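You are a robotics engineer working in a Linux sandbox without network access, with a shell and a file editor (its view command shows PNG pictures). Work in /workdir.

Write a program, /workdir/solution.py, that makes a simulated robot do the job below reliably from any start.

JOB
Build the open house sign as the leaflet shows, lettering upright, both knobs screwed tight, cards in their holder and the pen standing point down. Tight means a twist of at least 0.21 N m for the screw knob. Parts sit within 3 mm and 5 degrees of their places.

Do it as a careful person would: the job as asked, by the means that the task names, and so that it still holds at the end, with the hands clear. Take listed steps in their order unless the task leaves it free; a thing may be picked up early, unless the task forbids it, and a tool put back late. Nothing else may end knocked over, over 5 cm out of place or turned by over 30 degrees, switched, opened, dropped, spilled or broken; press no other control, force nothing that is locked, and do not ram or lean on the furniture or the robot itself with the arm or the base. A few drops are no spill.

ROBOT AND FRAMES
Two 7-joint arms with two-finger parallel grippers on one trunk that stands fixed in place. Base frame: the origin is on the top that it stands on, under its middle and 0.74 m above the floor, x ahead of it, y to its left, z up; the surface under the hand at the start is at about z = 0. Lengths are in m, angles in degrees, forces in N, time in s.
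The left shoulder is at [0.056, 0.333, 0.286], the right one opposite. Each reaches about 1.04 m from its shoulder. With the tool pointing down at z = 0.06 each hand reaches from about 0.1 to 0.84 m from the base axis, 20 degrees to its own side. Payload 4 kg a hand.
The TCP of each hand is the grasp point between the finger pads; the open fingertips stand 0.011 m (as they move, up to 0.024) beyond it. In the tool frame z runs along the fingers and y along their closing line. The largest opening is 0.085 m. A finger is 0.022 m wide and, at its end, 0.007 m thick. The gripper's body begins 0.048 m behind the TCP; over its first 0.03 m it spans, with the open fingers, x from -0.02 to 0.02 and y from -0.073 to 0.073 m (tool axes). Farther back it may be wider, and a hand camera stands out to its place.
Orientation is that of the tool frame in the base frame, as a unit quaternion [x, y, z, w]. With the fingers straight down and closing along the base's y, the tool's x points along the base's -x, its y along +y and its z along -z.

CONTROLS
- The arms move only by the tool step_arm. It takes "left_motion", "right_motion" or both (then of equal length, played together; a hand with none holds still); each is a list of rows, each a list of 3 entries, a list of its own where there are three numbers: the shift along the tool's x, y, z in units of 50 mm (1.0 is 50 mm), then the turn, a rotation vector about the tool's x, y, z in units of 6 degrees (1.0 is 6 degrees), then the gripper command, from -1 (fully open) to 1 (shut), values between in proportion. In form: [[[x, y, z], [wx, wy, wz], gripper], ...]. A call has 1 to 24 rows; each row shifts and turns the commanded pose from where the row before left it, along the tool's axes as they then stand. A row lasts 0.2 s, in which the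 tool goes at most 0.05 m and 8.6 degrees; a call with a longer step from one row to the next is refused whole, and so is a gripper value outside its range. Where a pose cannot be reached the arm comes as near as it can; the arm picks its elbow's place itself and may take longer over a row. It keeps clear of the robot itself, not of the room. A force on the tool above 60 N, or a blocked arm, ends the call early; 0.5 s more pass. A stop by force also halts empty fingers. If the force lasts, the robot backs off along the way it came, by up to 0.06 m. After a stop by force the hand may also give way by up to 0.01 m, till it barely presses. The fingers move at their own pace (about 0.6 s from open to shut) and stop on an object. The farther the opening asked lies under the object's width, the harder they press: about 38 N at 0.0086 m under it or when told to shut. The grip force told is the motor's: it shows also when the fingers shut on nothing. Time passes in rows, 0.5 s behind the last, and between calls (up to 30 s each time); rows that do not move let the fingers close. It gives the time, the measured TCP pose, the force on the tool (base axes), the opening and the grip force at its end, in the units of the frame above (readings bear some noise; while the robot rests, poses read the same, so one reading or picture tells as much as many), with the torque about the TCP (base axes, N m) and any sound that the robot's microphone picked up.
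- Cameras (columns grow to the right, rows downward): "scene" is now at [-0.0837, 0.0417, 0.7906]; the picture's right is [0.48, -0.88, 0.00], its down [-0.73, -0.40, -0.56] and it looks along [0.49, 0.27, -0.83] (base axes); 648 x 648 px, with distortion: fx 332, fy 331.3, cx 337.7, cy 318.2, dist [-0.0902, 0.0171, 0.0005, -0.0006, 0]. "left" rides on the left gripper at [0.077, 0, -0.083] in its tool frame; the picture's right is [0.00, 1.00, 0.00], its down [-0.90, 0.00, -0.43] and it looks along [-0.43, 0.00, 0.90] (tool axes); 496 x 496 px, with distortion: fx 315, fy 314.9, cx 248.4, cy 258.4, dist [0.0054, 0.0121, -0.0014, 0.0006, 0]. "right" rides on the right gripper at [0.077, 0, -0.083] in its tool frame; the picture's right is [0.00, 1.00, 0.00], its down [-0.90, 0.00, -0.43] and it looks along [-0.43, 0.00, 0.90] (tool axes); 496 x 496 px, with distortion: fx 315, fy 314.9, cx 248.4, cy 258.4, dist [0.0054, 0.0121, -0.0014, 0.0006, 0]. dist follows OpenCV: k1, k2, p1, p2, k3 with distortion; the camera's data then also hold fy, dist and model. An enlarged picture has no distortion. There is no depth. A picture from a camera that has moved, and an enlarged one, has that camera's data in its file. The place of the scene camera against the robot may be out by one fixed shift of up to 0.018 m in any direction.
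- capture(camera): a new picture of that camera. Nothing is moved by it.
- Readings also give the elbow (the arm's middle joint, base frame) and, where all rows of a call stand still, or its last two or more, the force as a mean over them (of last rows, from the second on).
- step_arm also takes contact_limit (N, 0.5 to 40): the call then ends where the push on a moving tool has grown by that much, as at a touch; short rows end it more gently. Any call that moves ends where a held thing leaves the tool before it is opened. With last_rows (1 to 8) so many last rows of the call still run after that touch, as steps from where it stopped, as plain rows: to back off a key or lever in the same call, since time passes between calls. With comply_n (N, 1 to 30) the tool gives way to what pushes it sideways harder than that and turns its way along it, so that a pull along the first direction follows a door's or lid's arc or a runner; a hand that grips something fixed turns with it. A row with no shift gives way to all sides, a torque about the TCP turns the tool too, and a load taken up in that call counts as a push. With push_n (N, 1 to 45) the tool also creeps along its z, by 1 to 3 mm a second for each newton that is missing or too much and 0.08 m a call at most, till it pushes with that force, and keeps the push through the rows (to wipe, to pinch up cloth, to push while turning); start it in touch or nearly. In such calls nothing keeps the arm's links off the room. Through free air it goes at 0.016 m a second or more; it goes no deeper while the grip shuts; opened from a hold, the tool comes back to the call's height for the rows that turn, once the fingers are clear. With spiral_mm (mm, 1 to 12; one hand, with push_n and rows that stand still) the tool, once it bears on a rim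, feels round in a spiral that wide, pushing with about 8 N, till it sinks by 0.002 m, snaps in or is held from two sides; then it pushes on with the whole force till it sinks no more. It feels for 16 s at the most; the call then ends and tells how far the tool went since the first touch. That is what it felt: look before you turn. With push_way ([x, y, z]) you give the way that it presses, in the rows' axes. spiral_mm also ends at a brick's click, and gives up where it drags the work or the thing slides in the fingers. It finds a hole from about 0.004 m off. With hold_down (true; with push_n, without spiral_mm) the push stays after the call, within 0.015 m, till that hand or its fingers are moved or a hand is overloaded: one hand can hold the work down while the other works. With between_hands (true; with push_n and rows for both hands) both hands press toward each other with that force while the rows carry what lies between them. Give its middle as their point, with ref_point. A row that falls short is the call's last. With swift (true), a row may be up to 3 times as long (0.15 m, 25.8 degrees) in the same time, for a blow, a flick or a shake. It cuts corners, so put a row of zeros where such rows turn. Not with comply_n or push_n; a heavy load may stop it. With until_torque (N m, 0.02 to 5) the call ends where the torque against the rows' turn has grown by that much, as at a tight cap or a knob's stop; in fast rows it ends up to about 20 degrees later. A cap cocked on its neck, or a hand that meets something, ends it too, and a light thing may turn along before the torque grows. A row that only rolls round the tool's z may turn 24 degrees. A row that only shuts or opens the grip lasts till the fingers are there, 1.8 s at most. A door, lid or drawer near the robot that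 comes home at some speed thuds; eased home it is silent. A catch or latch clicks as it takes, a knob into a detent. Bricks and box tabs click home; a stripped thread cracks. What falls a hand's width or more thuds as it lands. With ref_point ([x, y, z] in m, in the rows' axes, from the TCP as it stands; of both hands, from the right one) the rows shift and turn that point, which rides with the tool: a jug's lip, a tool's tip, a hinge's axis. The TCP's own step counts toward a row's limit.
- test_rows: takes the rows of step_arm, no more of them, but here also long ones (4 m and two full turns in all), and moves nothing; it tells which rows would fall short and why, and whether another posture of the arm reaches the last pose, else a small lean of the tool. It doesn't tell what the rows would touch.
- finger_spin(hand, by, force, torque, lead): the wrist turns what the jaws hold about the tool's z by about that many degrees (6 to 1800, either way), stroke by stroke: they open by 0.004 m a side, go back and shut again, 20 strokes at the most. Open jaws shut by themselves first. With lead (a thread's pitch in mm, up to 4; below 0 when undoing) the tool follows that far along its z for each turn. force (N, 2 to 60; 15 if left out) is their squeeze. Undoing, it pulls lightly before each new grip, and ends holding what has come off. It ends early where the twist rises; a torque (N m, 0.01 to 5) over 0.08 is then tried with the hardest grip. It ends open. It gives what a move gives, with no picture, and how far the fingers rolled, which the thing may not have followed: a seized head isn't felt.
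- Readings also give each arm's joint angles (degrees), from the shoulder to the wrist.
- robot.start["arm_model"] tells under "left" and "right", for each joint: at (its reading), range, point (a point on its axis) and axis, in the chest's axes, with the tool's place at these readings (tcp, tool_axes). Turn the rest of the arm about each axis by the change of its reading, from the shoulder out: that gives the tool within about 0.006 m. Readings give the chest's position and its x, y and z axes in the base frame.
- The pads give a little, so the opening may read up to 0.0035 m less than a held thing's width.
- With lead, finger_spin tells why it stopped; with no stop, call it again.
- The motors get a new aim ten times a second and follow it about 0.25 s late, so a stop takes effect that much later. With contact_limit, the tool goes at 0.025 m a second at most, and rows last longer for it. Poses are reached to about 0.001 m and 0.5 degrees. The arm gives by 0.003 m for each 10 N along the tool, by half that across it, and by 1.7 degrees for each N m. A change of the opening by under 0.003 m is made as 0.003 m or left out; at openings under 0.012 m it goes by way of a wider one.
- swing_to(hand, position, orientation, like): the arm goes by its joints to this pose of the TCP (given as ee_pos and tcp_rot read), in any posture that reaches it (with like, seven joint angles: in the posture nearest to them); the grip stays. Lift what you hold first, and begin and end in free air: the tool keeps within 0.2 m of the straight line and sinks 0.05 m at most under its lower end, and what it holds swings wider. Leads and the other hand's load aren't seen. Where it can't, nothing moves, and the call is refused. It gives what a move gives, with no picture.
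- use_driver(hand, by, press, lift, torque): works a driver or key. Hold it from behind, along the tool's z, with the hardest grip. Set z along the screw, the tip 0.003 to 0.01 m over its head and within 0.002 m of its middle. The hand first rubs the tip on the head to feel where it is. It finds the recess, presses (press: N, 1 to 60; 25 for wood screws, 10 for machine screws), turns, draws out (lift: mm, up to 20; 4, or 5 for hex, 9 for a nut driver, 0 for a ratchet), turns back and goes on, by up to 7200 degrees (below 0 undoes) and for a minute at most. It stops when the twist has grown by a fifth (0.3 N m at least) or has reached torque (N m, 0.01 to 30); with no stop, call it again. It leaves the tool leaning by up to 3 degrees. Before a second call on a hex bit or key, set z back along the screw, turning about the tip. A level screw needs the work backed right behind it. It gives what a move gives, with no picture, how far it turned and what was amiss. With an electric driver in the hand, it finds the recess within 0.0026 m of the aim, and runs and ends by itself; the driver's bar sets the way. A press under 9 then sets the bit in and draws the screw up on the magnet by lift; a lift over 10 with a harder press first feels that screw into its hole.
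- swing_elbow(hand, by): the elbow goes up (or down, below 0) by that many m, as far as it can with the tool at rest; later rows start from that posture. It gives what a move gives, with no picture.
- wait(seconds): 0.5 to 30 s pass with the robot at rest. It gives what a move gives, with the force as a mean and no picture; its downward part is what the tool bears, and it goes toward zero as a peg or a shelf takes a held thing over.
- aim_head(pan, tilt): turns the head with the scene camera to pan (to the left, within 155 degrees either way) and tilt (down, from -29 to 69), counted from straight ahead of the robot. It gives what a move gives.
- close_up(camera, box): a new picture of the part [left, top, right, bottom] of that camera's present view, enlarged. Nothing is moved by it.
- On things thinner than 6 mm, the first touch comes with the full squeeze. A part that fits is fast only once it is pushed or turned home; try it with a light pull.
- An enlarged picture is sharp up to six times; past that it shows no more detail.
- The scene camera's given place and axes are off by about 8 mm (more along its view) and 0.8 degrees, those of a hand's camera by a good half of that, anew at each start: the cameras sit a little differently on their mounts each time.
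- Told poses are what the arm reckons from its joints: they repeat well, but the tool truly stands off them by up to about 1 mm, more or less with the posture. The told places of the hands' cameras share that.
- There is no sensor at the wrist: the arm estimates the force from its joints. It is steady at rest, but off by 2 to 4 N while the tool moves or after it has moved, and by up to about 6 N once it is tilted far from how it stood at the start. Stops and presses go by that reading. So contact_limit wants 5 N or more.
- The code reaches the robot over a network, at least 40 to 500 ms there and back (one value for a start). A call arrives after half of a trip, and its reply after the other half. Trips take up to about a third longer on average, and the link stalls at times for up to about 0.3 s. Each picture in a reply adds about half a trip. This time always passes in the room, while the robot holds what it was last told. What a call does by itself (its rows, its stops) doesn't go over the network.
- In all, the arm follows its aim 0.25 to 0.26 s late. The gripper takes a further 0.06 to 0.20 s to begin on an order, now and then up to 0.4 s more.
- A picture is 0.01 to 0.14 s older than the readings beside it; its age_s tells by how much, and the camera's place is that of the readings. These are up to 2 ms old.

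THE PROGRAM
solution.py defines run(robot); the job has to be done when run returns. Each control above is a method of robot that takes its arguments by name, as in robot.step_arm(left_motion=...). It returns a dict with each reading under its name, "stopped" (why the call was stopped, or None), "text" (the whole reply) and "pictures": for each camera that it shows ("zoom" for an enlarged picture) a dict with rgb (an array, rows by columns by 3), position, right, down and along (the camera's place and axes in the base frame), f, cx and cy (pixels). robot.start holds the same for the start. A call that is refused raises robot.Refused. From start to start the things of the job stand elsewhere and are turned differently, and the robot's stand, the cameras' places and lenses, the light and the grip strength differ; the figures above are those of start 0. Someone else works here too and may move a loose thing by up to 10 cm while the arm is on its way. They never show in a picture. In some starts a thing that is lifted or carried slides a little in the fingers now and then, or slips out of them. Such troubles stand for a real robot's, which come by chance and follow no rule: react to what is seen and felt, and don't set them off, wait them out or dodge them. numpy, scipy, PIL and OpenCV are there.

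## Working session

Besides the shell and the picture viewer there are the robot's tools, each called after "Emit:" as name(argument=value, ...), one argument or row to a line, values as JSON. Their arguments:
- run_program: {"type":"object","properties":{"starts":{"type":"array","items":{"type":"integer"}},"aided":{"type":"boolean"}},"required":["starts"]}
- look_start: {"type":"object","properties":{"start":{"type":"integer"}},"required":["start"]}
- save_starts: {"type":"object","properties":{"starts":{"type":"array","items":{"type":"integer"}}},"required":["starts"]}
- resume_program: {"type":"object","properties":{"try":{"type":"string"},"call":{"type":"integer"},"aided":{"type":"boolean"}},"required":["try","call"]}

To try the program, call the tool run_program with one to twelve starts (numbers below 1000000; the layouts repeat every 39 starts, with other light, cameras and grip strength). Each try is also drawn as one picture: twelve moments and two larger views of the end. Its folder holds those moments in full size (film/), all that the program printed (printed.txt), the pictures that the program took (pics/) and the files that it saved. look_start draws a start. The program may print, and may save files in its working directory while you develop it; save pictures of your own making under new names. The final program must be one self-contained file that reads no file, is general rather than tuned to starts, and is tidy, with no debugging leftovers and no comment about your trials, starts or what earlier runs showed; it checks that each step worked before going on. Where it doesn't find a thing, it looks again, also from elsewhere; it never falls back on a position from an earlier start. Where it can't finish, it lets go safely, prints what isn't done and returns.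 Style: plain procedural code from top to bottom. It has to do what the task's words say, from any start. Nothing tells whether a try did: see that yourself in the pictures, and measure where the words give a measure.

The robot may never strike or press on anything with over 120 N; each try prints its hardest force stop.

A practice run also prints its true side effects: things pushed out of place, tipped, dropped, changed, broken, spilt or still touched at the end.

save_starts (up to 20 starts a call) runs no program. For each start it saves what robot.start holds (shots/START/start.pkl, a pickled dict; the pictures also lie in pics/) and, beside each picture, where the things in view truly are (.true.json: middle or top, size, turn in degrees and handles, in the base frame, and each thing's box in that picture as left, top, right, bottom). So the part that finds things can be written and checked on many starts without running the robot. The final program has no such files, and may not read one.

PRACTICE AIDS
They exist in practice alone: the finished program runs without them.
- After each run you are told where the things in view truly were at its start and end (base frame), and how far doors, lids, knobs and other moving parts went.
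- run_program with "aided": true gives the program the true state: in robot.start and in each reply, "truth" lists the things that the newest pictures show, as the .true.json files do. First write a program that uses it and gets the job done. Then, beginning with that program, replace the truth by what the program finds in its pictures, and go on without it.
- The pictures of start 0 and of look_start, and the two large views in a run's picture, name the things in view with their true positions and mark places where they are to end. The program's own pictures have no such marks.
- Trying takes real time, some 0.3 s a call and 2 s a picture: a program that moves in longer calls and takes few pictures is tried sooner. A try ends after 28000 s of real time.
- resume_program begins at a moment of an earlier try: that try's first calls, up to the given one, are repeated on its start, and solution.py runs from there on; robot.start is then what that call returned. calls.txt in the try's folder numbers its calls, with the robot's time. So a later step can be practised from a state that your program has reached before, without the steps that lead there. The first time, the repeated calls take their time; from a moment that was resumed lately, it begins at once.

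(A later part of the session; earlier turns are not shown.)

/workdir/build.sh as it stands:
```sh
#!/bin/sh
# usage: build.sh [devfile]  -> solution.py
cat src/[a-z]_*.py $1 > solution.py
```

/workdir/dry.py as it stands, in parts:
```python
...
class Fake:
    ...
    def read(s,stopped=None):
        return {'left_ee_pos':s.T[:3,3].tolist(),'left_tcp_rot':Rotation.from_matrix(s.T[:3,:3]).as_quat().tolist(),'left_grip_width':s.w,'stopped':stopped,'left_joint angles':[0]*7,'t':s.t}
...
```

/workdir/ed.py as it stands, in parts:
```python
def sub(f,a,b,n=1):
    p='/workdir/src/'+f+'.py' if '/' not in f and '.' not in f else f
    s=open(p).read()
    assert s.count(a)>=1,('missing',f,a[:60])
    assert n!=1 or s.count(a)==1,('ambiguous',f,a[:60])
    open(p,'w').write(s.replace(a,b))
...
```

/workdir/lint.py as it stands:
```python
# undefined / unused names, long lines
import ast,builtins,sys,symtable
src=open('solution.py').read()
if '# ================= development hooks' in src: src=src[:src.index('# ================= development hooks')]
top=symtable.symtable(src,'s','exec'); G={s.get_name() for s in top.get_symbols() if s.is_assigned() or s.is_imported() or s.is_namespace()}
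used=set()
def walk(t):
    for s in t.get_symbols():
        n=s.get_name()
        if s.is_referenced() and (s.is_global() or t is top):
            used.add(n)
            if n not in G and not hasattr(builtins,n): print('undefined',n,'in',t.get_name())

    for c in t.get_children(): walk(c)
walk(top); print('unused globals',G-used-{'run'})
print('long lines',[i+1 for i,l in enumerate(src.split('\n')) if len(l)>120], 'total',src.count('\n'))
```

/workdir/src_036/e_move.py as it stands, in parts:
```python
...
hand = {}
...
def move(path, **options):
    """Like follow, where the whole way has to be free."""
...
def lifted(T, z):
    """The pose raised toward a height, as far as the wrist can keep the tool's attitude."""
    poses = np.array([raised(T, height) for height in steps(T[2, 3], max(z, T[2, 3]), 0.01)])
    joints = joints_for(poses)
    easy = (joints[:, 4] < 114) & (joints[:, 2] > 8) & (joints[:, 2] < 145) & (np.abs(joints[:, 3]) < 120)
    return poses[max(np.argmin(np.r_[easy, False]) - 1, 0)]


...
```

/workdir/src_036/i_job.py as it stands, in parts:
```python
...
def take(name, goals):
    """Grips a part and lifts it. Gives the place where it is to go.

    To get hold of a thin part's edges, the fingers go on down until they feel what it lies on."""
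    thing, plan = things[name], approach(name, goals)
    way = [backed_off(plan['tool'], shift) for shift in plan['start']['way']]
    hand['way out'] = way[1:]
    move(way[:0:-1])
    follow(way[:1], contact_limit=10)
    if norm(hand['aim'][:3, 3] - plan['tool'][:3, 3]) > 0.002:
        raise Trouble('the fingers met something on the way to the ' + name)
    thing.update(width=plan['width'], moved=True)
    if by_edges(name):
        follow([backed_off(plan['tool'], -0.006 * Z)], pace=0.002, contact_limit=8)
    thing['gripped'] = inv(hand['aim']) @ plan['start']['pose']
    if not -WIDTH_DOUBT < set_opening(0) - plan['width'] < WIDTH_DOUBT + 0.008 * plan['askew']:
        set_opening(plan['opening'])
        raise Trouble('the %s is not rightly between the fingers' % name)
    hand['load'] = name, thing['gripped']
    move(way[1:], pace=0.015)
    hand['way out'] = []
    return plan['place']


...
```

```bash
cd /workdir; cat > e9.py <<'E'
exec(open('/workdir/ed.py').read())
sub('i_job',"""    move(way[1:], pace=0.015)
    hand['way out'] = []
    return plan['place']
""","""    move([*way[1:], lifted(way[-1], way[-1][2, 3] + 0.025)], pace=0.015)
    hand['way out'] = []
    return plan['place']
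""")
E
python e9.py; sed -n 1,63p src/e_move.py; grep -n "^def recover" -A32 src/i_job.py
```

```text
# ---------------------------------------------------------------- moving the left arm

# robot, readings, aim (the commanded pose), opening, load (a part's name and its pose in the tool's frame),
# way out (the poses that lead from a tight place into free air)
hand = {}
# by name: kind, pose (None while unknown), the solids of its rack, and how far the work on it has come
things = {}
# solids for whatever else stands on the table
clutter = []


class Trouble(Exception):
    """A step did not work."""


class NoGrip(Trouble):
    """A part lies where the fingers cannot get at it."""


class NotFound(Trouble):
    """A part was looked for everywhere and not seen."""


def tool_pose(side='left'):
    readings = hand['readings']
    return frame(readings[side + '_ee_pos'], Rotation.from_quat(readings[side + '_tcp_rot']).as_matrix())


def grip_width():
    return hand['readings']['left_grip_width']


def rows_along(start, path, grip, pace=0.04):
    rows = []
    for goal in path:
        shift, spin = goal[:3, 3] - start[:3, 3], offset(inv(start) @ goal)[3:]
        count = int(max(1, np.ceil(norm(shift) / pace), np.ceil(norm(spin) / 7.5)))
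        for i in range(count):
            axes = (start @ nudge(np.r_[0, 0, 0, spin * i / count]))[:3, :3]
            rows.append([(axes.T @ shift / count / 0.05).tolist(), (spin / count / 6).tolist(), grip])
        start = goal
    return rows


def grip_command():
    return float(np.clip(1 - 2 * hand['opening'] / WIDEST, -1, 1))


def follow(path, pace=0.04, **options):
    """Takes the tool through the poses. Gives why it was stopped, or None."""
    rows = rows_along(hand['aim'], path, grip_command(), pace)
    for i in range(0, len(rows), 24):
        hand['readings'] = hand['robot'].step_arm(left_motion=rows[i:i + 24], **options)
        stopped = hand['readings']['stopped']
        if stopped:
            settle()
            hand['aim'] = tool_pose()
            return stopped
    hand['aim'] = path[-1]
    return None


472:def recover(name):
473-    """After a trouble: notes a part that is lost or a grasp that failed, and gets the hand back out into free air."""
474-    settle()
475-    hand['aim'] = tool_pose()
476-    thing, grasps = things[name], things[name]['kind']['grasps']
477-    if hand['load'] and not still_held():
478-        note_loss(name)
479-    elif thing['grasp']:
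480-        thing['doubts'] += 3.0 * (norm((grasps - grasps[thing['grasp']]).reshape(-1, 16)) < 0.3)
481-    thing.update(sure=False, grasp=[])
482-    way, hand['way out'] = hand['way out'], []
483-    if way:
484-        height = max(hand['aim'][2, 3], way[0][2, 3])
485-        follow([raised(pose, height) for pose in [hand['aim'], *way[1:]]], pace=0.015, contact_limit=15)
486-
487-
488-def find_sign_again():
489-    """Looks whether the base is still where it was; if not, finds it anew, with all that is built on it."""
490-    before = things['base']['pose']
491-    look_at('base', 0.26, 0)
492-    views = both_views(body_points('base'), 0.06)
493-    if fit_thing('base', before, views, [0.0005, 0.0005, 0, 0, 0, 0.2], 0.001)['share'] > 0.55:
494-        return
495-    if not spot('base', views, before[:3, 3], 0.12) or calibrate('left', views[:1], ['base'], 0, 0.003, 0.003) < 0.55:
496-        things['base']['pose'] = before
497-    for thing in things.values():
498-        if thing['done']:
499-            thing['pose'] = things['base']['pose'] @ inv(before) @ thing['pose']
500-
501-
502-def check_placed(name):
503-    """Looks at a part that has just been put down; at a standing post from the side where its groove should be."""
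504-    pose = things[name]['pose']
```

```bash
cd /workdir; echo '{}' > drops.txt; ./build.sh; python lint.py; cp solution.py final_037.py; cp -r src src_037; wc -l solution.py; grep -n "open(\|pickle\|truth" solution.py
```

```text
unused globals {'hand_balls'}
long lines [] total 2208
2208 solution.py
```

Emit:
run_program(
  starts=[351,352,353,354,355,356,357,358,359,362,363,364],
)

```text
start 351: the program ran to its end; ended at 737 s after 387 calls; force stops 0; side effects: none; picture: runs/037_start351/film.png
truly, at the start (base frame, m): grooved post middle [0.405, 0.69, 0.101], turned -90.0 degrees; grooved post middle [0.405, 0.6, 0.101], turned 90.0 degrees; green sign strip middle [0.275, 0.645, 0.023], turned -90.0 degrees; red sign panel middle [0.34, 0.645, 0.051], turned -90.0 degrees; blue sign strip middle [0.21, 0.645, 0.023], turned -90.0 degrees; cap rail middle [0.38, 0.39, 0.025], turned -90.0 degrees; card holder middle [0.152, 0.119, 0.02], turned 154.0 degrees; business card pack middle [0.378, 0.061, 0.034], turned -50.0 degrees; guest pen middle [0.375, 0.155, 0.072], turned -90.0 degrees; screw knob middle [0.292, 0.249, 0.023], turned 74.0 degrees; screw knob middle [0.382, 0.207, 0.023], turned 139.0 degrees; studio microphone middle [0.4, -0.188, 0.069], turned -90.0 degrees; white lead middle [0.312, -0.203, 0.003]; blue lead middle [0.246, -0.203, 0.003]; red lead middle [0.18, -0.203, 0.003]; desk camera middle [0.4, -0.313, 0.051], turned -90.0 degrees
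truly, at the end (base frame, m): grooved post middle [0.28, 0.488, 0.109], turned -90.0 degrees; grooved post middle [0.28, 0.292, 0.109], turned 90.0 degrees; green sign strip middle [0.281, 0.39, 0.049], turned -90.0 degrees; red sign panel middle [0.28, 0.39, 0.107], turned -90.0 degrees; blue sign strip middle [0.24, 0.617, 0.011], turned -88.0 degrees; cap rail middle [0.38, 0.39, 0.025], turned -90.0 degrees; card holder middle [0.152, 0.119, 0.02], turned 154.0 degrees; business card pack middle [0.378, 0.061, 0.034], turned -50.0 degrees; guest pen middle [0.375, 0.155, 0.072], turned -90.0 degrees; screw knob middle [0.275, -0.02, 0.019], turned 143.0 degrees; screw knob middle [0.486, 0.17, 0.019], turned -22.0 degrees; wiring chart middle [0.629, -0.5, 0.188], turned -90.0 degrees; sign base middle [0.245, 0.39, 0.021], turned -90.0 degrees; sign parts board middle [0.305, 0.39, 0.017], turned -90.0 degrees; sign leaflet middle [0.588, 0.439, 0.133], turned -94.0 degrees; desk camera middle [0.4, -0.313, 0.051], turned -90.0 degrees
the arm was stopped: stopped in row 5 (left hand): the held thing left the tool; the commanded pose is now the measured one; trying again
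there is no way to grip the blue strip; trying again
Stopped: there is no way to grip the blue strip. Not in place: blue strip, rail, first knob, second knob, holder, cards, pen.

start 352: the program ran to its end; ended at 1292 s after 557 calls; force stops 0; side effects: none; picture: runs/037_start352/film.png
truly, at the start (base frame, m): grooved post middle [0.455, 0.74, 0.101], turned -90.0 degrees; grooved post middle [0.455, 0.65, 0.101], turned 90.0 degrees; green sign strip middle [0.325, 0.695, 0.023], turned -90.0 degrees; red sign panel middle [0.39, 0.695, 0.051], turned -90.0 degrees; blue sign strip middle [0.26, 0.695, 0.023], turned -90.0 degrees; cap rail middle [0.43, 0.44, 0.025], turned -90.0 degrees; card holder middle [0.207, 0.175, 0.021], turned -19.0 degrees; business card pack middle [0.384, 0.081, 0.034], turned 83.0 degrees; guest pen middle [0.425, 0.205, 0.072], turned -90.0 degrees; screw knob middle [0.152, 0.335, 0.015], turned -147.0 degrees; screw knob middle [0.532, 0.254, 0.019], turned -3.0 degrees; studio microphone middle [0.45, -0.138, 0.069], turned -90.0 degrees; white lead middle [0.362, -0.153, 0.003]; blue lead middle [0.296, -0.153, 0.003]; red lead middle [0.23, -0.153, 0.003]; desk camera middle [0.45, -0.263, 0.051], turned -90.0 degrees
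truly, at the end (base frame, m): grooved post middle [0.33, 0.538, 0.109], turned -93.0 degrees; grooved post middle [0.33, 0.342, 0.109], turned 88.0 degrees; green sign strip middle [0.33, 0.44, 0.049], turned -90.0 degrees; red sign panel middle [0.33, 0.44, 0.107], turned -90.0 degrees; blue sign strip middle [0.33, 0.439, 0.165], turned -90.0 degrees; cap rail middle [0.329, 0.439, 0.187], turned -90.0 degrees; card holder middle [0.264, 0.48, 0.041], turned 90.0 degrees; business card pack middle [0.264, 0.48, 0.057], turned 90.0 degrees; guest pen middle [0.264, 0.365, 0.08], turned -95.0 degrees; screw knob middle [0.33, 0.538, 0.21], turned -29.0 degrees; screw knob middle [0.33, 0.342, 0.21], turned 149.0 degrees; wiring chart middle [0.679, -0.45, 0.188], turned -90.0 degrees; sign base middle [0.295, 0.44, 0.021], turned -90.0 degrees; sign parts board middle [0.355, 0.44, 0.017], turned -90.0 degrees

start 353: the program ran to its end; ended at 1276 s after 543 calls; force stops 0; side effects: none; picture: runs/037_start353/film.png
truly, at the start (base frame, m): grooved post middle [0.455, 0.64, 0.101], turned -90.0 degrees; grooved post middle [0.455, 0.55, 0.101], turned 90.0 degrees; green sign strip middle [0.325, 0.595, 0.023], turned -90.0 degrees; red sign panel middle [0.39, 0.595, 0.051], turned -90.0 degrees; blue sign strip middle [0.26, 0.595, 0.023], turned -90.0 degrees; cap rail middle [0.43, 0.34, 0.025], turned -90.0 degrees; card holder middle [0.22, 0.017, 0.022], turned 33.0 degrees; business card pack middle [0.531, 0.064, 0.007], turned 81.0 degrees; guest pen middle [0.425, 0.105, 0.072], turned -90.0 degrees; screw knob middle [0.295, 0.139, 0.023], turned 106.0 degrees; screw knob middle [0.376, 0.16, 0.023], turned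 -146.0 degrees; sign leaflet middle [0.628, 0.4, 0.133], turned -84.0 degrees; sign parts board middle [0.355, 0.34, 0.017], turned -90.0 degrees; sign base middle [0.295, 0.34, 0.021], turned -90.0 degrees; studio microphone middle [0.45, -0.238, 0.069], turned -90.0 degrees; white lead middle [0.362, -0.253, 0.003]
truly, at the end (base frame, m): grooved post middle [0.33, 0.438, 0.109], turned -92.0 degrees; grooved post middle [0.33, 0.242, 0.109], turned 87.0 degrees; green sign strip middle [0.33, 0.341, 0.049], turned -90.0 degrees; red sign panel middle [0.33, 0.341, 0.107], turned -90.0 degrees; blue sign strip middle [0.33, 0.341, 0.165], turned -90.0 degrees; cap rail middle [0.33, 0.341, 0.187], turned -90.0 degrees; card holder middle [0.265, 0.38, 0.041], turned 90.0 degrees; business card pack middle [0.265, 0.381, 0.057], turned 90.0 degrees; guest pen middle [0.265, 0.266, 0.08], turned -132.0 degrees; screw knob middle [0.33, 0.438, 0.21], turned -140.0 degrees; screw knob middle [0.33, 0.242, 0.21], turned -70.0 degrees; wiring chart middle [0.678, -0.55, 0.188], turned -90.0 degrees; sign base middle [0.295, 0.34, 0.021], turned -90.0 degrees; sign parts board middle [0.355, 0.34, 0.017], turned -90.0 degrees; desk camera middle [0.45, -0.363, 0.051], turned -90.0 degrees

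start 354: the program ran to its end; ended at 1528 s after 561 calls; force stops 0; side effects: none; picture: runs/037_start354/film.png
truly, at the start (base frame, m): grooved post middle [0.455, 0.64, 0.101], turned -90.0 degrees; grooved post middle [0.455, 0.55, 0.101], turned 90.0 degrees; green sign strip middle [0.325, 0.595, 0.023], turned -90.0 degrees; red sign panel middle [0.39, 0.595, 0.051], turned -90.0 degrees; blue sign strip middle [0.26, 0.595, 0.023], turned -90.0 degrees; cap rail middle [0.43, 0.34, 0.025], turned -90.0 degrees; card holder middle [0.277, 0.015, 0.022], turned -126.0 degrees; business card pack middle [0.447, 0.035, 0.034], turned 104.0 degrees; guest pen middle [0.425, 0.105, 0.072], turned -90.0 degrees; screw knob middle [0.188, 0.127, 0.015], turned -44.0 degrees; screw knob middle [0.482, 0.233, 0.023], turned -170.0 degrees; studio microphone middle [0.45, -0.238, 0.069], turned -90.0 degrees; white lead middle [0.362, -0.253, 0.003]; blue lead middle [0.296, -0.253, 0.003]; red lead middle [0.23, -0.253, 0.003]; sign leaflet middle [0.622, 0.286, 0.133], turned -88.0 degrees
truly, at the end (base frame, m): grooved post middle [0.33, 0.438, 0.109], turned -93.0 degrees; grooved post middle [0.33, 0.242, 0.109], turned 87.0 degrees; green sign strip middle [0.33, 0.34, 0.049], turned -90.0 degrees; red sign panel middle [0.33, 0.34, 0.107], turned -90.0 degrees; blue sign strip middle [0.33, 0.34, 0.165], turned -90.0 degrees; cap rail middle [0.329, 0.34, 0.187], turned -90.0 degrees; card holder middle [0.264, 0.38, 0.041], turned 90.0 degrees; business card pack middle [0.264, 0.381, 0.057], turned 90.0 degrees; guest pen middle [0.264, 0.265, 0.08], turned -140.0 degrees; screw knob middle [0.33, 0.242, 0.21],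 turned 18.0 degrees; screw knob middle [0.33, 0.438, 0.21], turned 70.0 degrees; wiring chart middle [0.678, -0.55, 0.188], turned -90.0 degrees; sign base middle [0.295, 0.34, 0.021], turned -90.0 degrees; sign parts board middle [0.355, 0.34, 0.017], turned -90.0 degrees; desk camera middle [0.45, -0.363, 0.051], turned -90.0 degrees
the arm was stopped: stopped in row 5 (left hand): the held thing left the tool; the commanded pose is now the measured one; trying again

start 355: the program ran to its end; ended at 2645 s after 1358 calls; force stops 0; side effects: none; picture: runs/037_start355/film.png
truly, at the start (base frame, m): grooved post middle [0.455, 0.64, 0.101], turned -90.0 degrees; grooved post middle [0.455, 0.55, 0.101], turned 90.0 degrees; green sign strip middle [0.325, 0.595, 0.023], turned -90.0 degrees; red sign panel middle [0.39, 0.595, 0.051], turned -90.0 degrees; blue sign strip middle [0.26, 0.595, 0.023], turned -90.0 degrees; cap rail middle [0.43, 0.34, 0.025], turned -90.0 degrees; card holder middle [0.238, 0.043, 0.022], turned -131.0 degrees; business card pack middle [0.466, 0.027, 0.034], turned -49.0 degrees; guest pen middle [0.425, 0.105, 0.072], turned -90.0 degrees; screw knob middle [0.172, 0.173, 0.015], turned 166.0 degrees; screw knob middle [0.476, 0.182, 0.023], turned -132.0 degrees; sign leaflet middle [0.635, 0.248, 0.133], turned -94.0 degrees; studio microphone middle [0.45, -0.238, 0.069], turned -90.0 degrees; sign base middle [0.295, 0.34, 0.021], turned -90.0 degrees; white lead middle [0.362, -0.253, 0.003]; sign parts board middle [0.355, 0.34, 0.017], turned -90.0 degrees
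truly, at the end (base frame, m): grooved post middle [0.33, 0.438, 0.109], turned -93.0 degrees; grooved post middle [0.33, 0.242, 0.109], turned 87.0 degrees; green sign strip middle [0.33, 0.339, 0.049], turned -90.0 degrees; red sign panel middle [0.33, 0.34, 0.107], turned -90.0 degrees; blue sign strip middle [0.33, 0.339, 0.165], turned -90.0 degrees; cap rail middle [0.33, 0.339, 0.187], turned -90.0 degrees; card holder middle [0.264, 0.38, 0.041], turned 90.0 degrees; business card pack middle [0.263, 0.379, 0.057], turned -89.0 degrees; guest pen middle [0.436, 0.153, 0.028], turned 154.0 degrees; screw knob middle [0.33, 0.242, 0.21], turned -113.0 degrees; wiring chart middle [0.678, -0.55, 0.188], turned -90.0 degrees; sign leaflet middle [0.635, 0.248, 0.133], turned -94.0 degrees; desk camera middle [0.45, -0.363, 0.051], turned -90.0 degrees
the pen has slid too far in the fingers; trying again
the pen does not go in; trying again
the pen does not go in; trying again
the pen does not go in; trying again
the pen does not go in; trying again
the pen does not go in; trying again
the pen does not go in; trying again
the pen does not go in; trying again
the pen does not go in; trying again
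the pen does not go in; trying again
the pen does not go in; trying again
the pen does not go in; trying again
the pen does not go in; trying again
Stopped: the pen is not in its place. Not in place: pen.

start 356: the program ran to its end; ended at 1571 s after 609 calls; force stops 0; side effects: none; picture: runs/037_start356/film.png
truly, at the start (base frame, m): grooved post middle [0.455, 0.64, 0.101], turned -90.0 degrees; grooved post middle [0.455, 0.55, 0.101], turned 90.0 degrees; green sign strip middle [0.325, 0.595, 0.023], turned -90.0 degrees; red sign panel middle [0.39, 0.595, 0.051], turned -90.0 degrees; blue sign strip middle [0.26, 0.595, 0.023], turned -90.0 degrees; cap rail middle [0.43, 0.34, 0.025], turned -90.0 degrees; card holder middle [0.205, -0.006, 0.021], turned 154.0 degrees; business card pack middle [0.49, 0.096, 0.034], turned 113.0 degrees; guest pen middle [0.425, 0.105, 0.072], turned -90.0 degrees; screw knob middle [0.173, 0.218, 0.015], turned -104.0 degrees; screw knob middle [0.428, 0.148, 0.023], turned -156.0 degrees; sign leaflet middle [0.642, 0.274, 0.133], turned -86.0 degrees; sign base middle [0.295, 0.34, 0.021], turned -90.0 degrees; sign parts board middle [0.355, 0.34, 0.017], turned -90.0 degrees; studio microphone middle [0.45, -0.238, 0.069], turned -90.0 degrees
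truly, at the end (base frame, m): grooved post middle [0.33, 0.438, 0.109], turned -93.0 degrees; grooved post middle [0.33, 0.242, 0.109], turned 87.0 degrees; green sign strip middle [0.33, 0.34, 0.049], turned -90.0 degrees; red sign panel middle [0.33, 0.339, 0.107], turned -90.0 degrees; blue sign strip middle [0.33, 0.339, 0.165], turned -90.0 degrees; cap rail middle [0.329, 0.341, 0.187], turned -90.0 degrees; card holder middle [0.264, 0.379, 0.041], turned -90.0 degrees; business card pack middle [0.265, 0.379, 0.057], turned 90.0 degrees; guest pen middle [0.266, 0.265, 0.08], turned -139.0 degrees; screw knob middle [0.33, 0.242, 0.21], turned -130.0 degrees; screw knob middle [0.33, 0.438, 0.21], turned 95.0 degrees; wiring chart middle [0.678, -0.55, 0.188], turned -90.0 degrees; sign base middle [0.295, 0.34, 0.021], turned -90.0 degrees; sign parts board middle [0.355, 0.34, 0.017], turned -90.0 degrees
the second knob does not catch its stud; trying again

start 357: the program ran to its end; ended at 4364 s after 2259 calls; force stops 0; side effects: none; picture: runs/037_start357/film.png
truly, at the start (base frame, m): grooved post middle [0.455, 0.74, 0.101], turned -90.0 degrees; grooved post middle [0.455, 0.65, 0.101], turned 90.0 degrees; green sign strip middle [0.325, 0.695, 0.023], turned -90.0 degrees; red sign panel middle [0.39, 0.695, 0.051], turned -90.0 degrees; blue sign strip middle [0.26, 0.695, 0.023], turned -90.0 degrees; cap rail middle [0.43, 0.44, 0.025], turned -90.0 degrees; card holder middle [0.231, 0.179, 0.022], turned -108.0 degrees; business card pack middle [0.39, 0.129, 0.034], turned 49.0 degrees; guest pen middle [0.425, 0.205, 0.072], turned -90.0 degrees; screw knob middle [0.305, 0.167, 0.023], turned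 175.0 degrees; screw knob middle [0.386, 0.238, 0.023], turned 146.0 degrees; studio microphone middle [0.45, -0.138, 0.069], turned -90.0 degrees; sign base middle [0.295, 0.44, 0.021], turned -90.0 degrees; white lead middle [0.362, -0.153, 0.003]; sign parts board middle [0.355, 0.44, 0.017], turned -90.0 degrees; blue lead middle [0.296, -0.153, 0.003]
truly, at the end (base frame, m): grooved post middle [0.33, 0.538, 0.109], turned -92.0 degrees; grooved post middle [0.33, 0.342, 0.109], turned 87.0 degrees; green sign strip middle [0.33, 0.439, 0.049], turned -90.0 degrees; red sign panel middle [0.33, 0.44, 0.107], turned -90.0 degrees; blue sign strip middle [0.33, 0.44, 0.165], turned -90.0 degrees; cap rail middle [0.33, 0.44, 0.187], turned -89.0 degrees; card holder middle [0.266, 0.479, 0.041], turned 90.0 degrees; business card pack middle [0.436, 0.29, 0.034], turned -90.0 degrees; guest pen middle [0.425, 0.205, 0.072], turned -90.0 degrees; screw knob middle [0.33, 0.538, 0.21], turned -127.0 degrees; screw knob middle [0.33, 0.342, 0.21], turned -54.0 degrees; wiring chart middle [0.679, -0.45, 0.188], turned -90.0 degrees; sign base middle [0.295, 0.44, 0.021], turned -90.0 degrees; sign parts board middle [0.355, 0.44, 0.017], turned -90.0 degrees; sign leaflet middle [0.619, 0.552, 0.133], turned -88.0 degrees
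the arm was stopped: stopped in row 5 (left hand): the held thing left the tool; the commanded pose is now the measured one; trying again
the arm was stopped: stopped in row 12 (left hand): the held thing left the tool; the commanded pose is now the measured one; trying again
the holder does not go in; trying again
the cards does not go in; trying again
the cards does not go in; trying again
the cards does not go in; trying again
the cards does not go in; trying again
the cards does not go in; trying again
the cards has slipped out of the fingers; trying again
the cards does not go in; trying again
the cards does not go in; trying again
the cards does not go in; trying again
the cards does not go in; trying again
the cards does not go in; trying again
the cards does not go in; trying again
the cards does not go in; trying again
the cards does not go in; trying again
the cards does not go in; trying again
the cards does not go in; trying again
Stopped: the cards is not in its place. Not in place: cards, pen.

start 358: the program ran to its end; ended at 1406 s after 589 calls; force stops 0; side effects: none; picture: runs/037_start358/film.png
truly, at the start (base frame, m): grooved post middle [0.455, 0.69, 0.101], turned -90.0 degrees; grooved post middle [0.455, 0.6, 0.101], turned 90.0 degrees; green sign strip middle [0.325, 0.645, 0.023], turned -90.0 degrees; red sign panel middle [0.39, 0.645, 0.051], turned -90.0 degrees; blue sign strip middle [0.26, 0.645, 0.023], turned -90.0 degrees; cap rail middle [0.43, 0.39, 0.025], turned -90.0 degrees; card holder middle [0.207, 0.004, 0.014], turned 148.0 degrees; business card pack middle [0.34, 0.105, 0.034], turned -90.0 degrees; guest pen middle [0.425, 0.155, 0.072], turned -90.0 degrees; screw knob middle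 [0.229, 0.169, 0.023], turned -148.0 degrees; screw knob middle [0.44, 0.237, 0.023], turned 60.0 degrees; studio microphone middle [0.45, -0.188, 0.069], turned -90.0 degrees; white lead middle [0.362, -0.203, 0.003]; blue lead middle [0.296, -0.203, 0.003]; red lead middle [0.23, -0.203, 0.003]
truly, at the end (base frame, m): grooved post middle [0.33, 0.488, 0.109], turned -93.0 degrees; grooved post middle [0.33, 0.292, 0.109], turned 87.0 degrees; green sign strip middle [0.33, 0.39, 0.049], turned -90.0 degrees; red sign panel middle [0.33, 0.39, 0.107], turned -90.0 degrees; blue sign strip middle [0.33, 0.389, 0.165], turned -90.0 degrees; cap rail middle [0.329, 0.39, 0.187], turned -90.0 degrees; card holder middle [0.264, 0.431, 0.041], turned -90.0 degrees; business card pack middle [0.265, 0.431, 0.057], turned 90.0 degrees; guest pen middle [0.265, 0.315, 0.08], turned -120.0 degrees; screw knob middle [0.33, 0.292, 0.21], turned 165.0 degrees; screw knob middle [0.33, 0.488, 0.21], turned 62.0 degrees; wiring chart middle [0.679, -0.5, 0.188], turned -90.0 degrees; sign base middle [0.295, 0.39, 0.021], turned -90.0 degrees; sign parts board middle [0.355, 0.39, 0.017], turned -90.0 degrees; desk camera middle [0.45, -0.313, 0.051], turned -90.0 degrees
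the arm was stopped: stopped in row 5 (left hand): the held thing left the tool; the commanded pose is now the measured one; trying again
the arm was stopped: stopped in row 5 (left hand): the held thing left the tool; the commanded pose is now the measured one; trying again

start 359: the program ran to its end; ended at 1696 s after 686 calls; force stops 0; side effects: none; picture: runs/037_start359/film.png
truly, at the start (base frame, m): grooved post middle [0.455, 0.64, 0.101], turned -90.0 degrees; grooved post middle [0.455, 0.55, 0.101], turned 90.0 degrees; green sign strip middle [0.325, 0.595, 0.023], turned -90.0 degrees; red sign panel middle [0.39, 0.595, 0.051], turned -90.0 degrees; blue sign strip middle [0.26, 0.595, 0.023], turned -90.0 degrees; cap rail middle [0.43, 0.34, 0.025], turned -90.0 degrees; card holder middle [0.225, 0.022, 0.022], turned 16.0 degrees; business card pack middle [0.452, 0.038, 0.034], turned -23.0 degrees; guest pen middle [0.425, 0.105, 0.072], turned -90.0 degrees; screw knob middle [0.238, 0.15, 0.023], turned -167.0 degrees; screw knob middle [0.362, 0.162, 0.023], turned -107.0 degrees; sign leaflet middle [0.631, 0.375, 0.133], turned -84.0 degrees; sign parts board middle [0.355, 0.34, 0.017], turned -90.0 degrees; sign base middle [0.295, 0.34, 0.021], turned -90.0 degrees; studio microphone middle [0.45, -0.238, 0.069], turned -90.0 degrees
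truly, at the end (base frame, m): grooved post middle [0.33, 0.438, 0.109], turned -93.0 degrees; grooved post middle [0.33, 0.243, 0.109], turned 87.0 degrees; green sign strip middle [0.33, 0.34, 0.049], turned -90.0 degrees; red sign panel middle [0.33, 0.341, 0.107], turned -90.0 degrees; blue sign strip middle [0.33, 0.341, 0.165], turned -90.0 degrees; cap rail middle [0.331, 0.34, 0.187], turned -90.0 degrees; card holder middle [0.265, 0.38, 0.041], turned 90.0 degrees; business card pack middle [0.264, 0.381, 0.057], turned 90.0 degrees; guest pen middle [0.264, 0.265, 0.08], turned -129.0 degrees; screw knob middle [0.33, 0.243, 0.211], turned -66.0 degrees; screw knob middle [0.33, 0.438, 0.21], turned 57.0 degrees; wiring chart middle [0.678, -0.55, 0.188], turned -90.0 degrees; sign base middle [0.295, 0.34, 0.021], turned -90.0 degrees; sign parts board middle [0.355, 0.34, 0.017], turned -90.0 degrees; desk camera middle [0.45, -0.363, 0.051], turned -90.0 degrees
the arm was stopped: stopped in row 10 (left hand): the held thing left the tool; the commanded pose is now the measured one; trying again
the arm was stopped: stopped in row 4 (left hand): the held thing left the tool; the commanded pose is now the measured one; trying again
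the arm was stopped: stopped in row 5 (left hand): the held thing left the tool; the commanded pose is now the measured one; trying again
the arm was stopped: stopped in row 5 (left hand): the held thing left the tool; the commanded pose is now the measured one; trying again
the arm was stopped: stopped in row 5 (left hand): the held thing left the tool; the commanded pose is now the measured one; trying again

start 362: the program ran to its end; ended at 1315 s after 536 calls; force stops 0; side effects: none; picture: runs/037_start362/film.png
truly, at the start (base frame, m): grooved post middle [0.455, 0.69, 0.101], turned -90.0 degrees; grooved post middle [0.455, 0.6, 0.101], turned 90.0 degrees; green sign strip middle [0.325, 0.645, 0.023], turned -90.0 degrees; red sign panel middle [0.39, 0.645, 0.051], turned -90.0 degrees; blue sign strip middle [0.26, 0.645, 0.023], turned -90.0 degrees; cap rail middle [0.43, 0.39, 0.025], turned -90.0 degrees; card holder middle [0.209, -0.008, 0.014], turned 171.0 degrees; business card pack middle [0.378, 0.164, 0.034], turned 94.0 degrees; guest pen middle [0.425, 0.155, 0.072], turned -90.0 degrees; screw knob middle [0.154, 0.274, 0.015], turned 41.0 degrees; screw knob middle [0.474, 0.303, 0.023], turned 171.0 degrees; sign parts board middle [0.355, 0.39, 0.017], turned -90.0 degrees; sign base middle [0.295, 0.39, 0.021], turned -90.0 degrees; sign leaflet middle [0.658, 0.329, 0.133], turned -86.0 degrees; studio microphone middle [0.45, -0.188, 0.069], turned -90.0 degrees; white lead middle [0.362, -0.203, 0.003]
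truly, at the end (base frame, m): grooved post middle [0.33, 0.488, 0.109], turned -94.0 degrees; grooved post middle [0.33, 0.292, 0.109], turned 86.0 degrees; green sign strip middle [0.33, 0.389, 0.049], turned -90.0 degrees; red sign panel middle [0.33, 0.389, 0.107], turned -90.0 degrees; blue sign strip middle [0.33, 0.389, 0.165], turned -90.0 degrees; cap rail middle [0.329, 0.389, 0.187], turned -90.0 degrees; card holder middle [0.264, 0.43, 0.041], turned -90.0 degrees; business card pack middle [0.264, 0.43, 0.057], turned -90.0 degrees; guest pen middle [0.264, 0.314, 0.08], turned -124.0 degrees; screw knob middle [0.33, 0.488, 0.21], turned 35.0 degrees; screw knob middle [0.33, 0.292, 0.21], turned -141.0 degrees; wiring chart middle [0.679, -0.5, 0.188], turned -90.0 degrees; sign base middle [0.295, 0.39, 0.021], turned -90.0 degrees; sign parts board middle [0.355, 0.39, 0.017], turned -90.0 degrees; desk camera middle [0.45, -0.313, 0.051], turned -90.0 degrees

start 363: the program ran to its end; ended at 1635 s after 681 calls; force stops 0; side effects: none; picture: runs/037_start363/film.png
truly, at the start (base frame, m): grooved post middle [0.455, 0.64, 0.101], turned -90.0 degrees; grooved post middle [0.455, 0.55, 0.101], turned 90.0 degrees; green sign strip middle [0.325, 0.595, 0.023], turned -90.0 degrees; red sign panel middle [0.39, 0.595, 0.051], turned -90.0 degrees; blue sign strip middle [0.26, 0.595, 0.023], turned -90.0 degrees; cap rail middle [0.43, 0.34, 0.025], turned -90.0 degrees; card holder middle [0.194, 0.027, 0.019], turned 130.0 degrees; business card pack middle [0.427, 0.022, 0.034], turned -107.0 degrees; guest pen middle [0.425, 0.105, 0.072], turned -90.0 degrees; screw knob middle [0.177, 0.187, 0.015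], turned 75.0 degrees; screw knob middle [0.517, 0.403, 0.018], turned 29.0 degrees; sign leaflet middle [0.65, 0.369, 0.133], turned -88.0 degrees; sign parts board middle [0.355, 0.34, 0.017], turned -90.0 degrees; sign base middle [0.295, 0.34, 0.021], turned -90.0 degrees; studio microphone middle [0.45, -0.238, 0.069], turned -90.0 degrees; white lead middle [0.362, -0.253, 0.003]
truly, at the end (base frame, m): grooved post middle [0.33, 0.437, 0.109], turned -93.0 degrees; grooved post middle [0.33, 0.242, 0.109], turned 87.0 degrees; green sign strip middle [0.33, 0.339, 0.049], turned -90.0 degrees; red sign panel middle [0.331, 0.34, 0.107], turned -90.0 degrees; blue sign strip middle [0.331, 0.34, 0.165], turned -90.0 degrees; cap rail middle [0.33, 0.34, 0.187], turned -90.0 degrees; card holder middle [0.265, 0.379, 0.041], turned -90.0 degrees; business card pack middle [0.265, 0.379, 0.057], turned 90.0 degrees; guest pen middle [0.266, 0.265, 0.08], turned -57.0 degrees; screw knob middle [0.33, 0.242, 0.21], turned 123.0 degrees; screw knob middle [0.33, 0.437, 0.21], turned 50.0 degrees; wiring chart middle [0.678, -0.55, 0.188], turned -90.0 degrees; sign base middle [0.295, 0.34, 0.021], turned -90.0 degrees; sign parts board middle [0.355, 0.34, 0.017], turned -90.0 degrees; desk camera middle [0.45, -0.363, 0.051], turned -90.0 degrees

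start 364: the program ran to its end; ended at 1240 s after 539 calls; force stops 0; side effects: none; picture: runs/037_start364/film.png
truly, at the start (base frame, m): grooved post middle [0.455, 0.64, 0.101], turned -90.0 degrees; grooved post middle [0.455, 0.55, 0.101], turned 90.0 degrees; green sign strip middle [0.325, 0.595, 0.023], turned -90.0 degrees; red sign panel middle [0.39, 0.595, 0.051], turned -90.0 degrees; blue sign strip middle [0.26, 0.595, 0.023], turned -90.0 degrees; cap rail middle [0.43, 0.34, 0.025], turned -90.0 degrees; card holder middle [0.222, 0.007, 0.022], turned -37.0 degrees; business card pack middle [0.472, 0.023, 0.034], turned 83.0 degrees; guest pen middle [0.425, 0.105, 0.072], turned -90.0 degrees; screw knob middle [0.302, 0.112, 0.023], turned 27.0 degrees; screw knob middle [0.48, 0.242, 0.023], turned -158.0 degrees; sign base middle [0.295, 0.34, 0.021], turned -90.0 degrees; sign parts board middle [0.355, 0.34, 0.017], turned -90.0 degrees; studio microphone middle [0.45, -0.238, 0.069], turned -90.0 degrees; sign leaflet middle [0.649, 0.372, 0.133], turned -94.0 degrees; white lead middle [0.362, -0.253, 0.003]
truly, at the end (base frame, m): grooved post middle [0.33, 0.438, 0.109], turned -93.0 degrees; grooved post middle [0.33, 0.242, 0.109], turned 87.0 degrees; green sign strip middle [0.33, 0.34, 0.049], turned -90.0 degrees; red sign panel middle [0.33, 0.34, 0.107], turned -90.0 degrees; blue sign strip middle [0.33, 0.34, 0.165], turned -90.0 degrees; cap rail middle [0.33, 0.339, 0.187], turned -90.0 degrees; card holder middle [0.264, 0.38, 0.041], turned 90.0 degrees; business card pack middle [0.264, 0.38, 0.057], turned -90.0 degrees; guest pen middle [0.265, 0.265, 0.08], turned -66.0 degrees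; screw knob middle [0.33, 0.242, 0.21], turned 180.0 degrees; screw knob middle [0.33, 0.438, 0.21], turned -56.0 degrees; wiring chart middle [0.678, -0.55, 0.188], turned -90.0 degrees; sign base middle [0.295, 0.34, 0.021], turned -90.0 degrees; sign parts board middle [0.355, 0.34, 0.017], turned -90.0 degrees; desk camera middle [0.45, -0.363, 0.051], turned -90.0 degrees
```

```bash
cd /workdir; ls runs/037_start355 runs/037_start355/film; ls runs/037_start355/pics | wc -l; ls runs/037_start357/pics | wc -l; grep -n "def leaning_place" -A32 src/*.py | cut -d- -f3- ; grep -n "^def measure_load" -A50 src/*.py | cut -d- -f3-
```

```text
runs/037_start355:
calls.txt
film
film.png
pics
printed.txt
solution.py

runs/037_start355/film:
00_0s.png
01_51s.png
02_135s.png
03_233s.png
04_365s.png
05_581s.png
06_892s.png
07_1262s.png
08_1555s.png
09_1916s.png
10_2238s.png
11_2645s.png
666
1316
src/h_plan.py:161:def leaning_place(place):
    """The part's pose at the place, leaning within its give if the hand needs that; None if that is not enough."""
    name, within = hand['load']
    width = np.array([grip_width()] * 5)
    leans = np.array([0, 0.5, -0.5, 1, -1]) * place['give']
    poses = np.array([about(place['pose'][:3, 3], turn(hand['aim'][:3, 1], lean)) @ place['pose'] for lean in leans])
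    costs = tool_costs(poses @ inv(within), width, place, RELEASE_PLAY, obstacles(name))
    costs += 8 * (leans / place['give']) ** 2
    return poses[np.argmin(costs)] if costs.min() < np.inf else None


def settled(name, pose):
    """How a part would lie after being pushed to a pose."""
    kind = things[name]['kind']
    up = max(np.vstack([pose[:3, :3].T, -pose[:3, :3].T]), key=lambda axis: axis[2])
    if not kind['lumps']:
        pose = about(apply(pose, kind['middle']), turn(unit(np.cross(up, Z)), angle(up, Z))) @ pose
    level = resting(kind, frame(R=pose[:3, :3]), apply(pose, kind['middle'])[None, :2], np.zeros(1))[0]
    prop = None if kind['lumps'] else propped(name, level, 0.005)
    return level if prop is None else prop


def pushing_way(name, way, far):
    """The tool's first and last pose as the shut fingers push a part by its rear; None if there is no room for that."""
    thing, fingers = things[name], balls_at(0)
    middle, body = middle_of(name), placed(thing['pose'], thing['kind']['cores'])
    line = middle[:2] - np.outer(steps(0, 0.13, 0.001), way[:2])
    tops = heights(line, body)
    rear = np.flatnonzero(tops).max()
    top, floors = tops[:rear + 1][-4:].max(), floor_at(line[rear] + np.outer(steps(-0.03, far, 0.005), way[:2]))
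    floor = floors[floors < top].max(initial=0)
    tools = []
    for z in (floor + 0.002, max(top - 0.007, floor + 0.002)):
src/i_job.py:193:def measure_load(hosts=()):
    """Measures how the part sits in the fingers. Gives the shift and turn by which its hosts look to be off."""
    name, within = hand['load']
    thing = things[name]
    thing['pose'] = hand['aim'] @ within
    views = both_views(np.vstack([body_points(name), body_points(name) - 0.03 * Z * bool(hosts)]), 0.015)
    check_load()
    tool, sigma = views[0]['told'] @ inv(MOUNT), [0.002, 0.0004, 0.002, 0.4, 2, 0.4]
    thing['pose'] = tool @ within
    found = fit_thing(name, thing['pose'], views, sigma, 0.003, tool, hosts)
    if found['share'] < 0.7:
        pads, pitch = tool @ frame(0.012 * Z), min(np.degrees(0.004 / thing['kind']['outline'][1].max()), 10)
        thing['pose'] = tool @ thing['gripped']
        for slips in (grid([-0.006, 0, 0.006], [0], [0, 0.006, 0.012, 0.018], [0], [-20, -10, 0, 10, 20], [0]),
                      grid([-0.003, 0, 0.003], [0], [-0.003, 0, 0.003], [0], [-pitch, 0, pitch], [0])):
            guesses = [pads @ nudge(slip) @ inv(pads) @ thing['pose'] for slip in slips]
            thing['pose'] = best_fit(name, guesses, views, sigma, 0.004, tool)['pose']
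        other = fit_thing(name, thing['pose'], views, sigma, 0.002, tool, hosts)
        found = other if other['score'] > found['score'] + 0.08 else found
    if hosts:
        slides = [found['pose'] @ frame(slide) for slide in thing['kind']['slides'] if 0 < norm(slide) < 0.013]
        slid = best_fit(name, slides, views, sigma, 0.002, tool)['pose']
        other = fit_thing(name, slid, views, sigma, 0.002, tool, hosts)
        found = other if other['score'] > found['score'] + 0.04 and other['found'] > found['found'] else found
    if found['share'] > 0.4:
        hand['load'] = name, inv(tool) @ found['pose']
    thing['pose'] = tool @ hand['load'][1]
    if found['amiss'] > 0.7:
        raise Trouble('the %s is not where it was' % ' or the '.join(hosts))
    if not hosts:
        return np.eye(4)
    spots = np.array([things[host]['pose'][:3, 3] for host in hosts])
    lines = [each[-1] - each[0] for each in (spots, spots + found['shifts'])]
    return shifted(about(spots.mean(0), turn(Z, heading(lines[1]) - heading(lines[0]))), found['shifts'].mean(0))


# ---------------------------------------------------------------- taking and placing

TWIST, PITCH = 0.29, 1.25  # N m, mm
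KNOB_GRIP = 0.033
WIDTH_DOUBT = 0.0035
FEELS = 0.0012 * np.array([0 * X, 0 * X, X, -X, Y, -Y, X + Y, -X - Y, X - Y, Y - X, 2 * X, -2 * X])
FEELS_ACROSS_SLOT = 0.0022 * np.outer([0, -1, 1, -2, 2, -3], X)


def still_held():
    return grip_width() > 0.4 * things[hand['load'][0]]['width']


def check_load():
    if not still_held():
```

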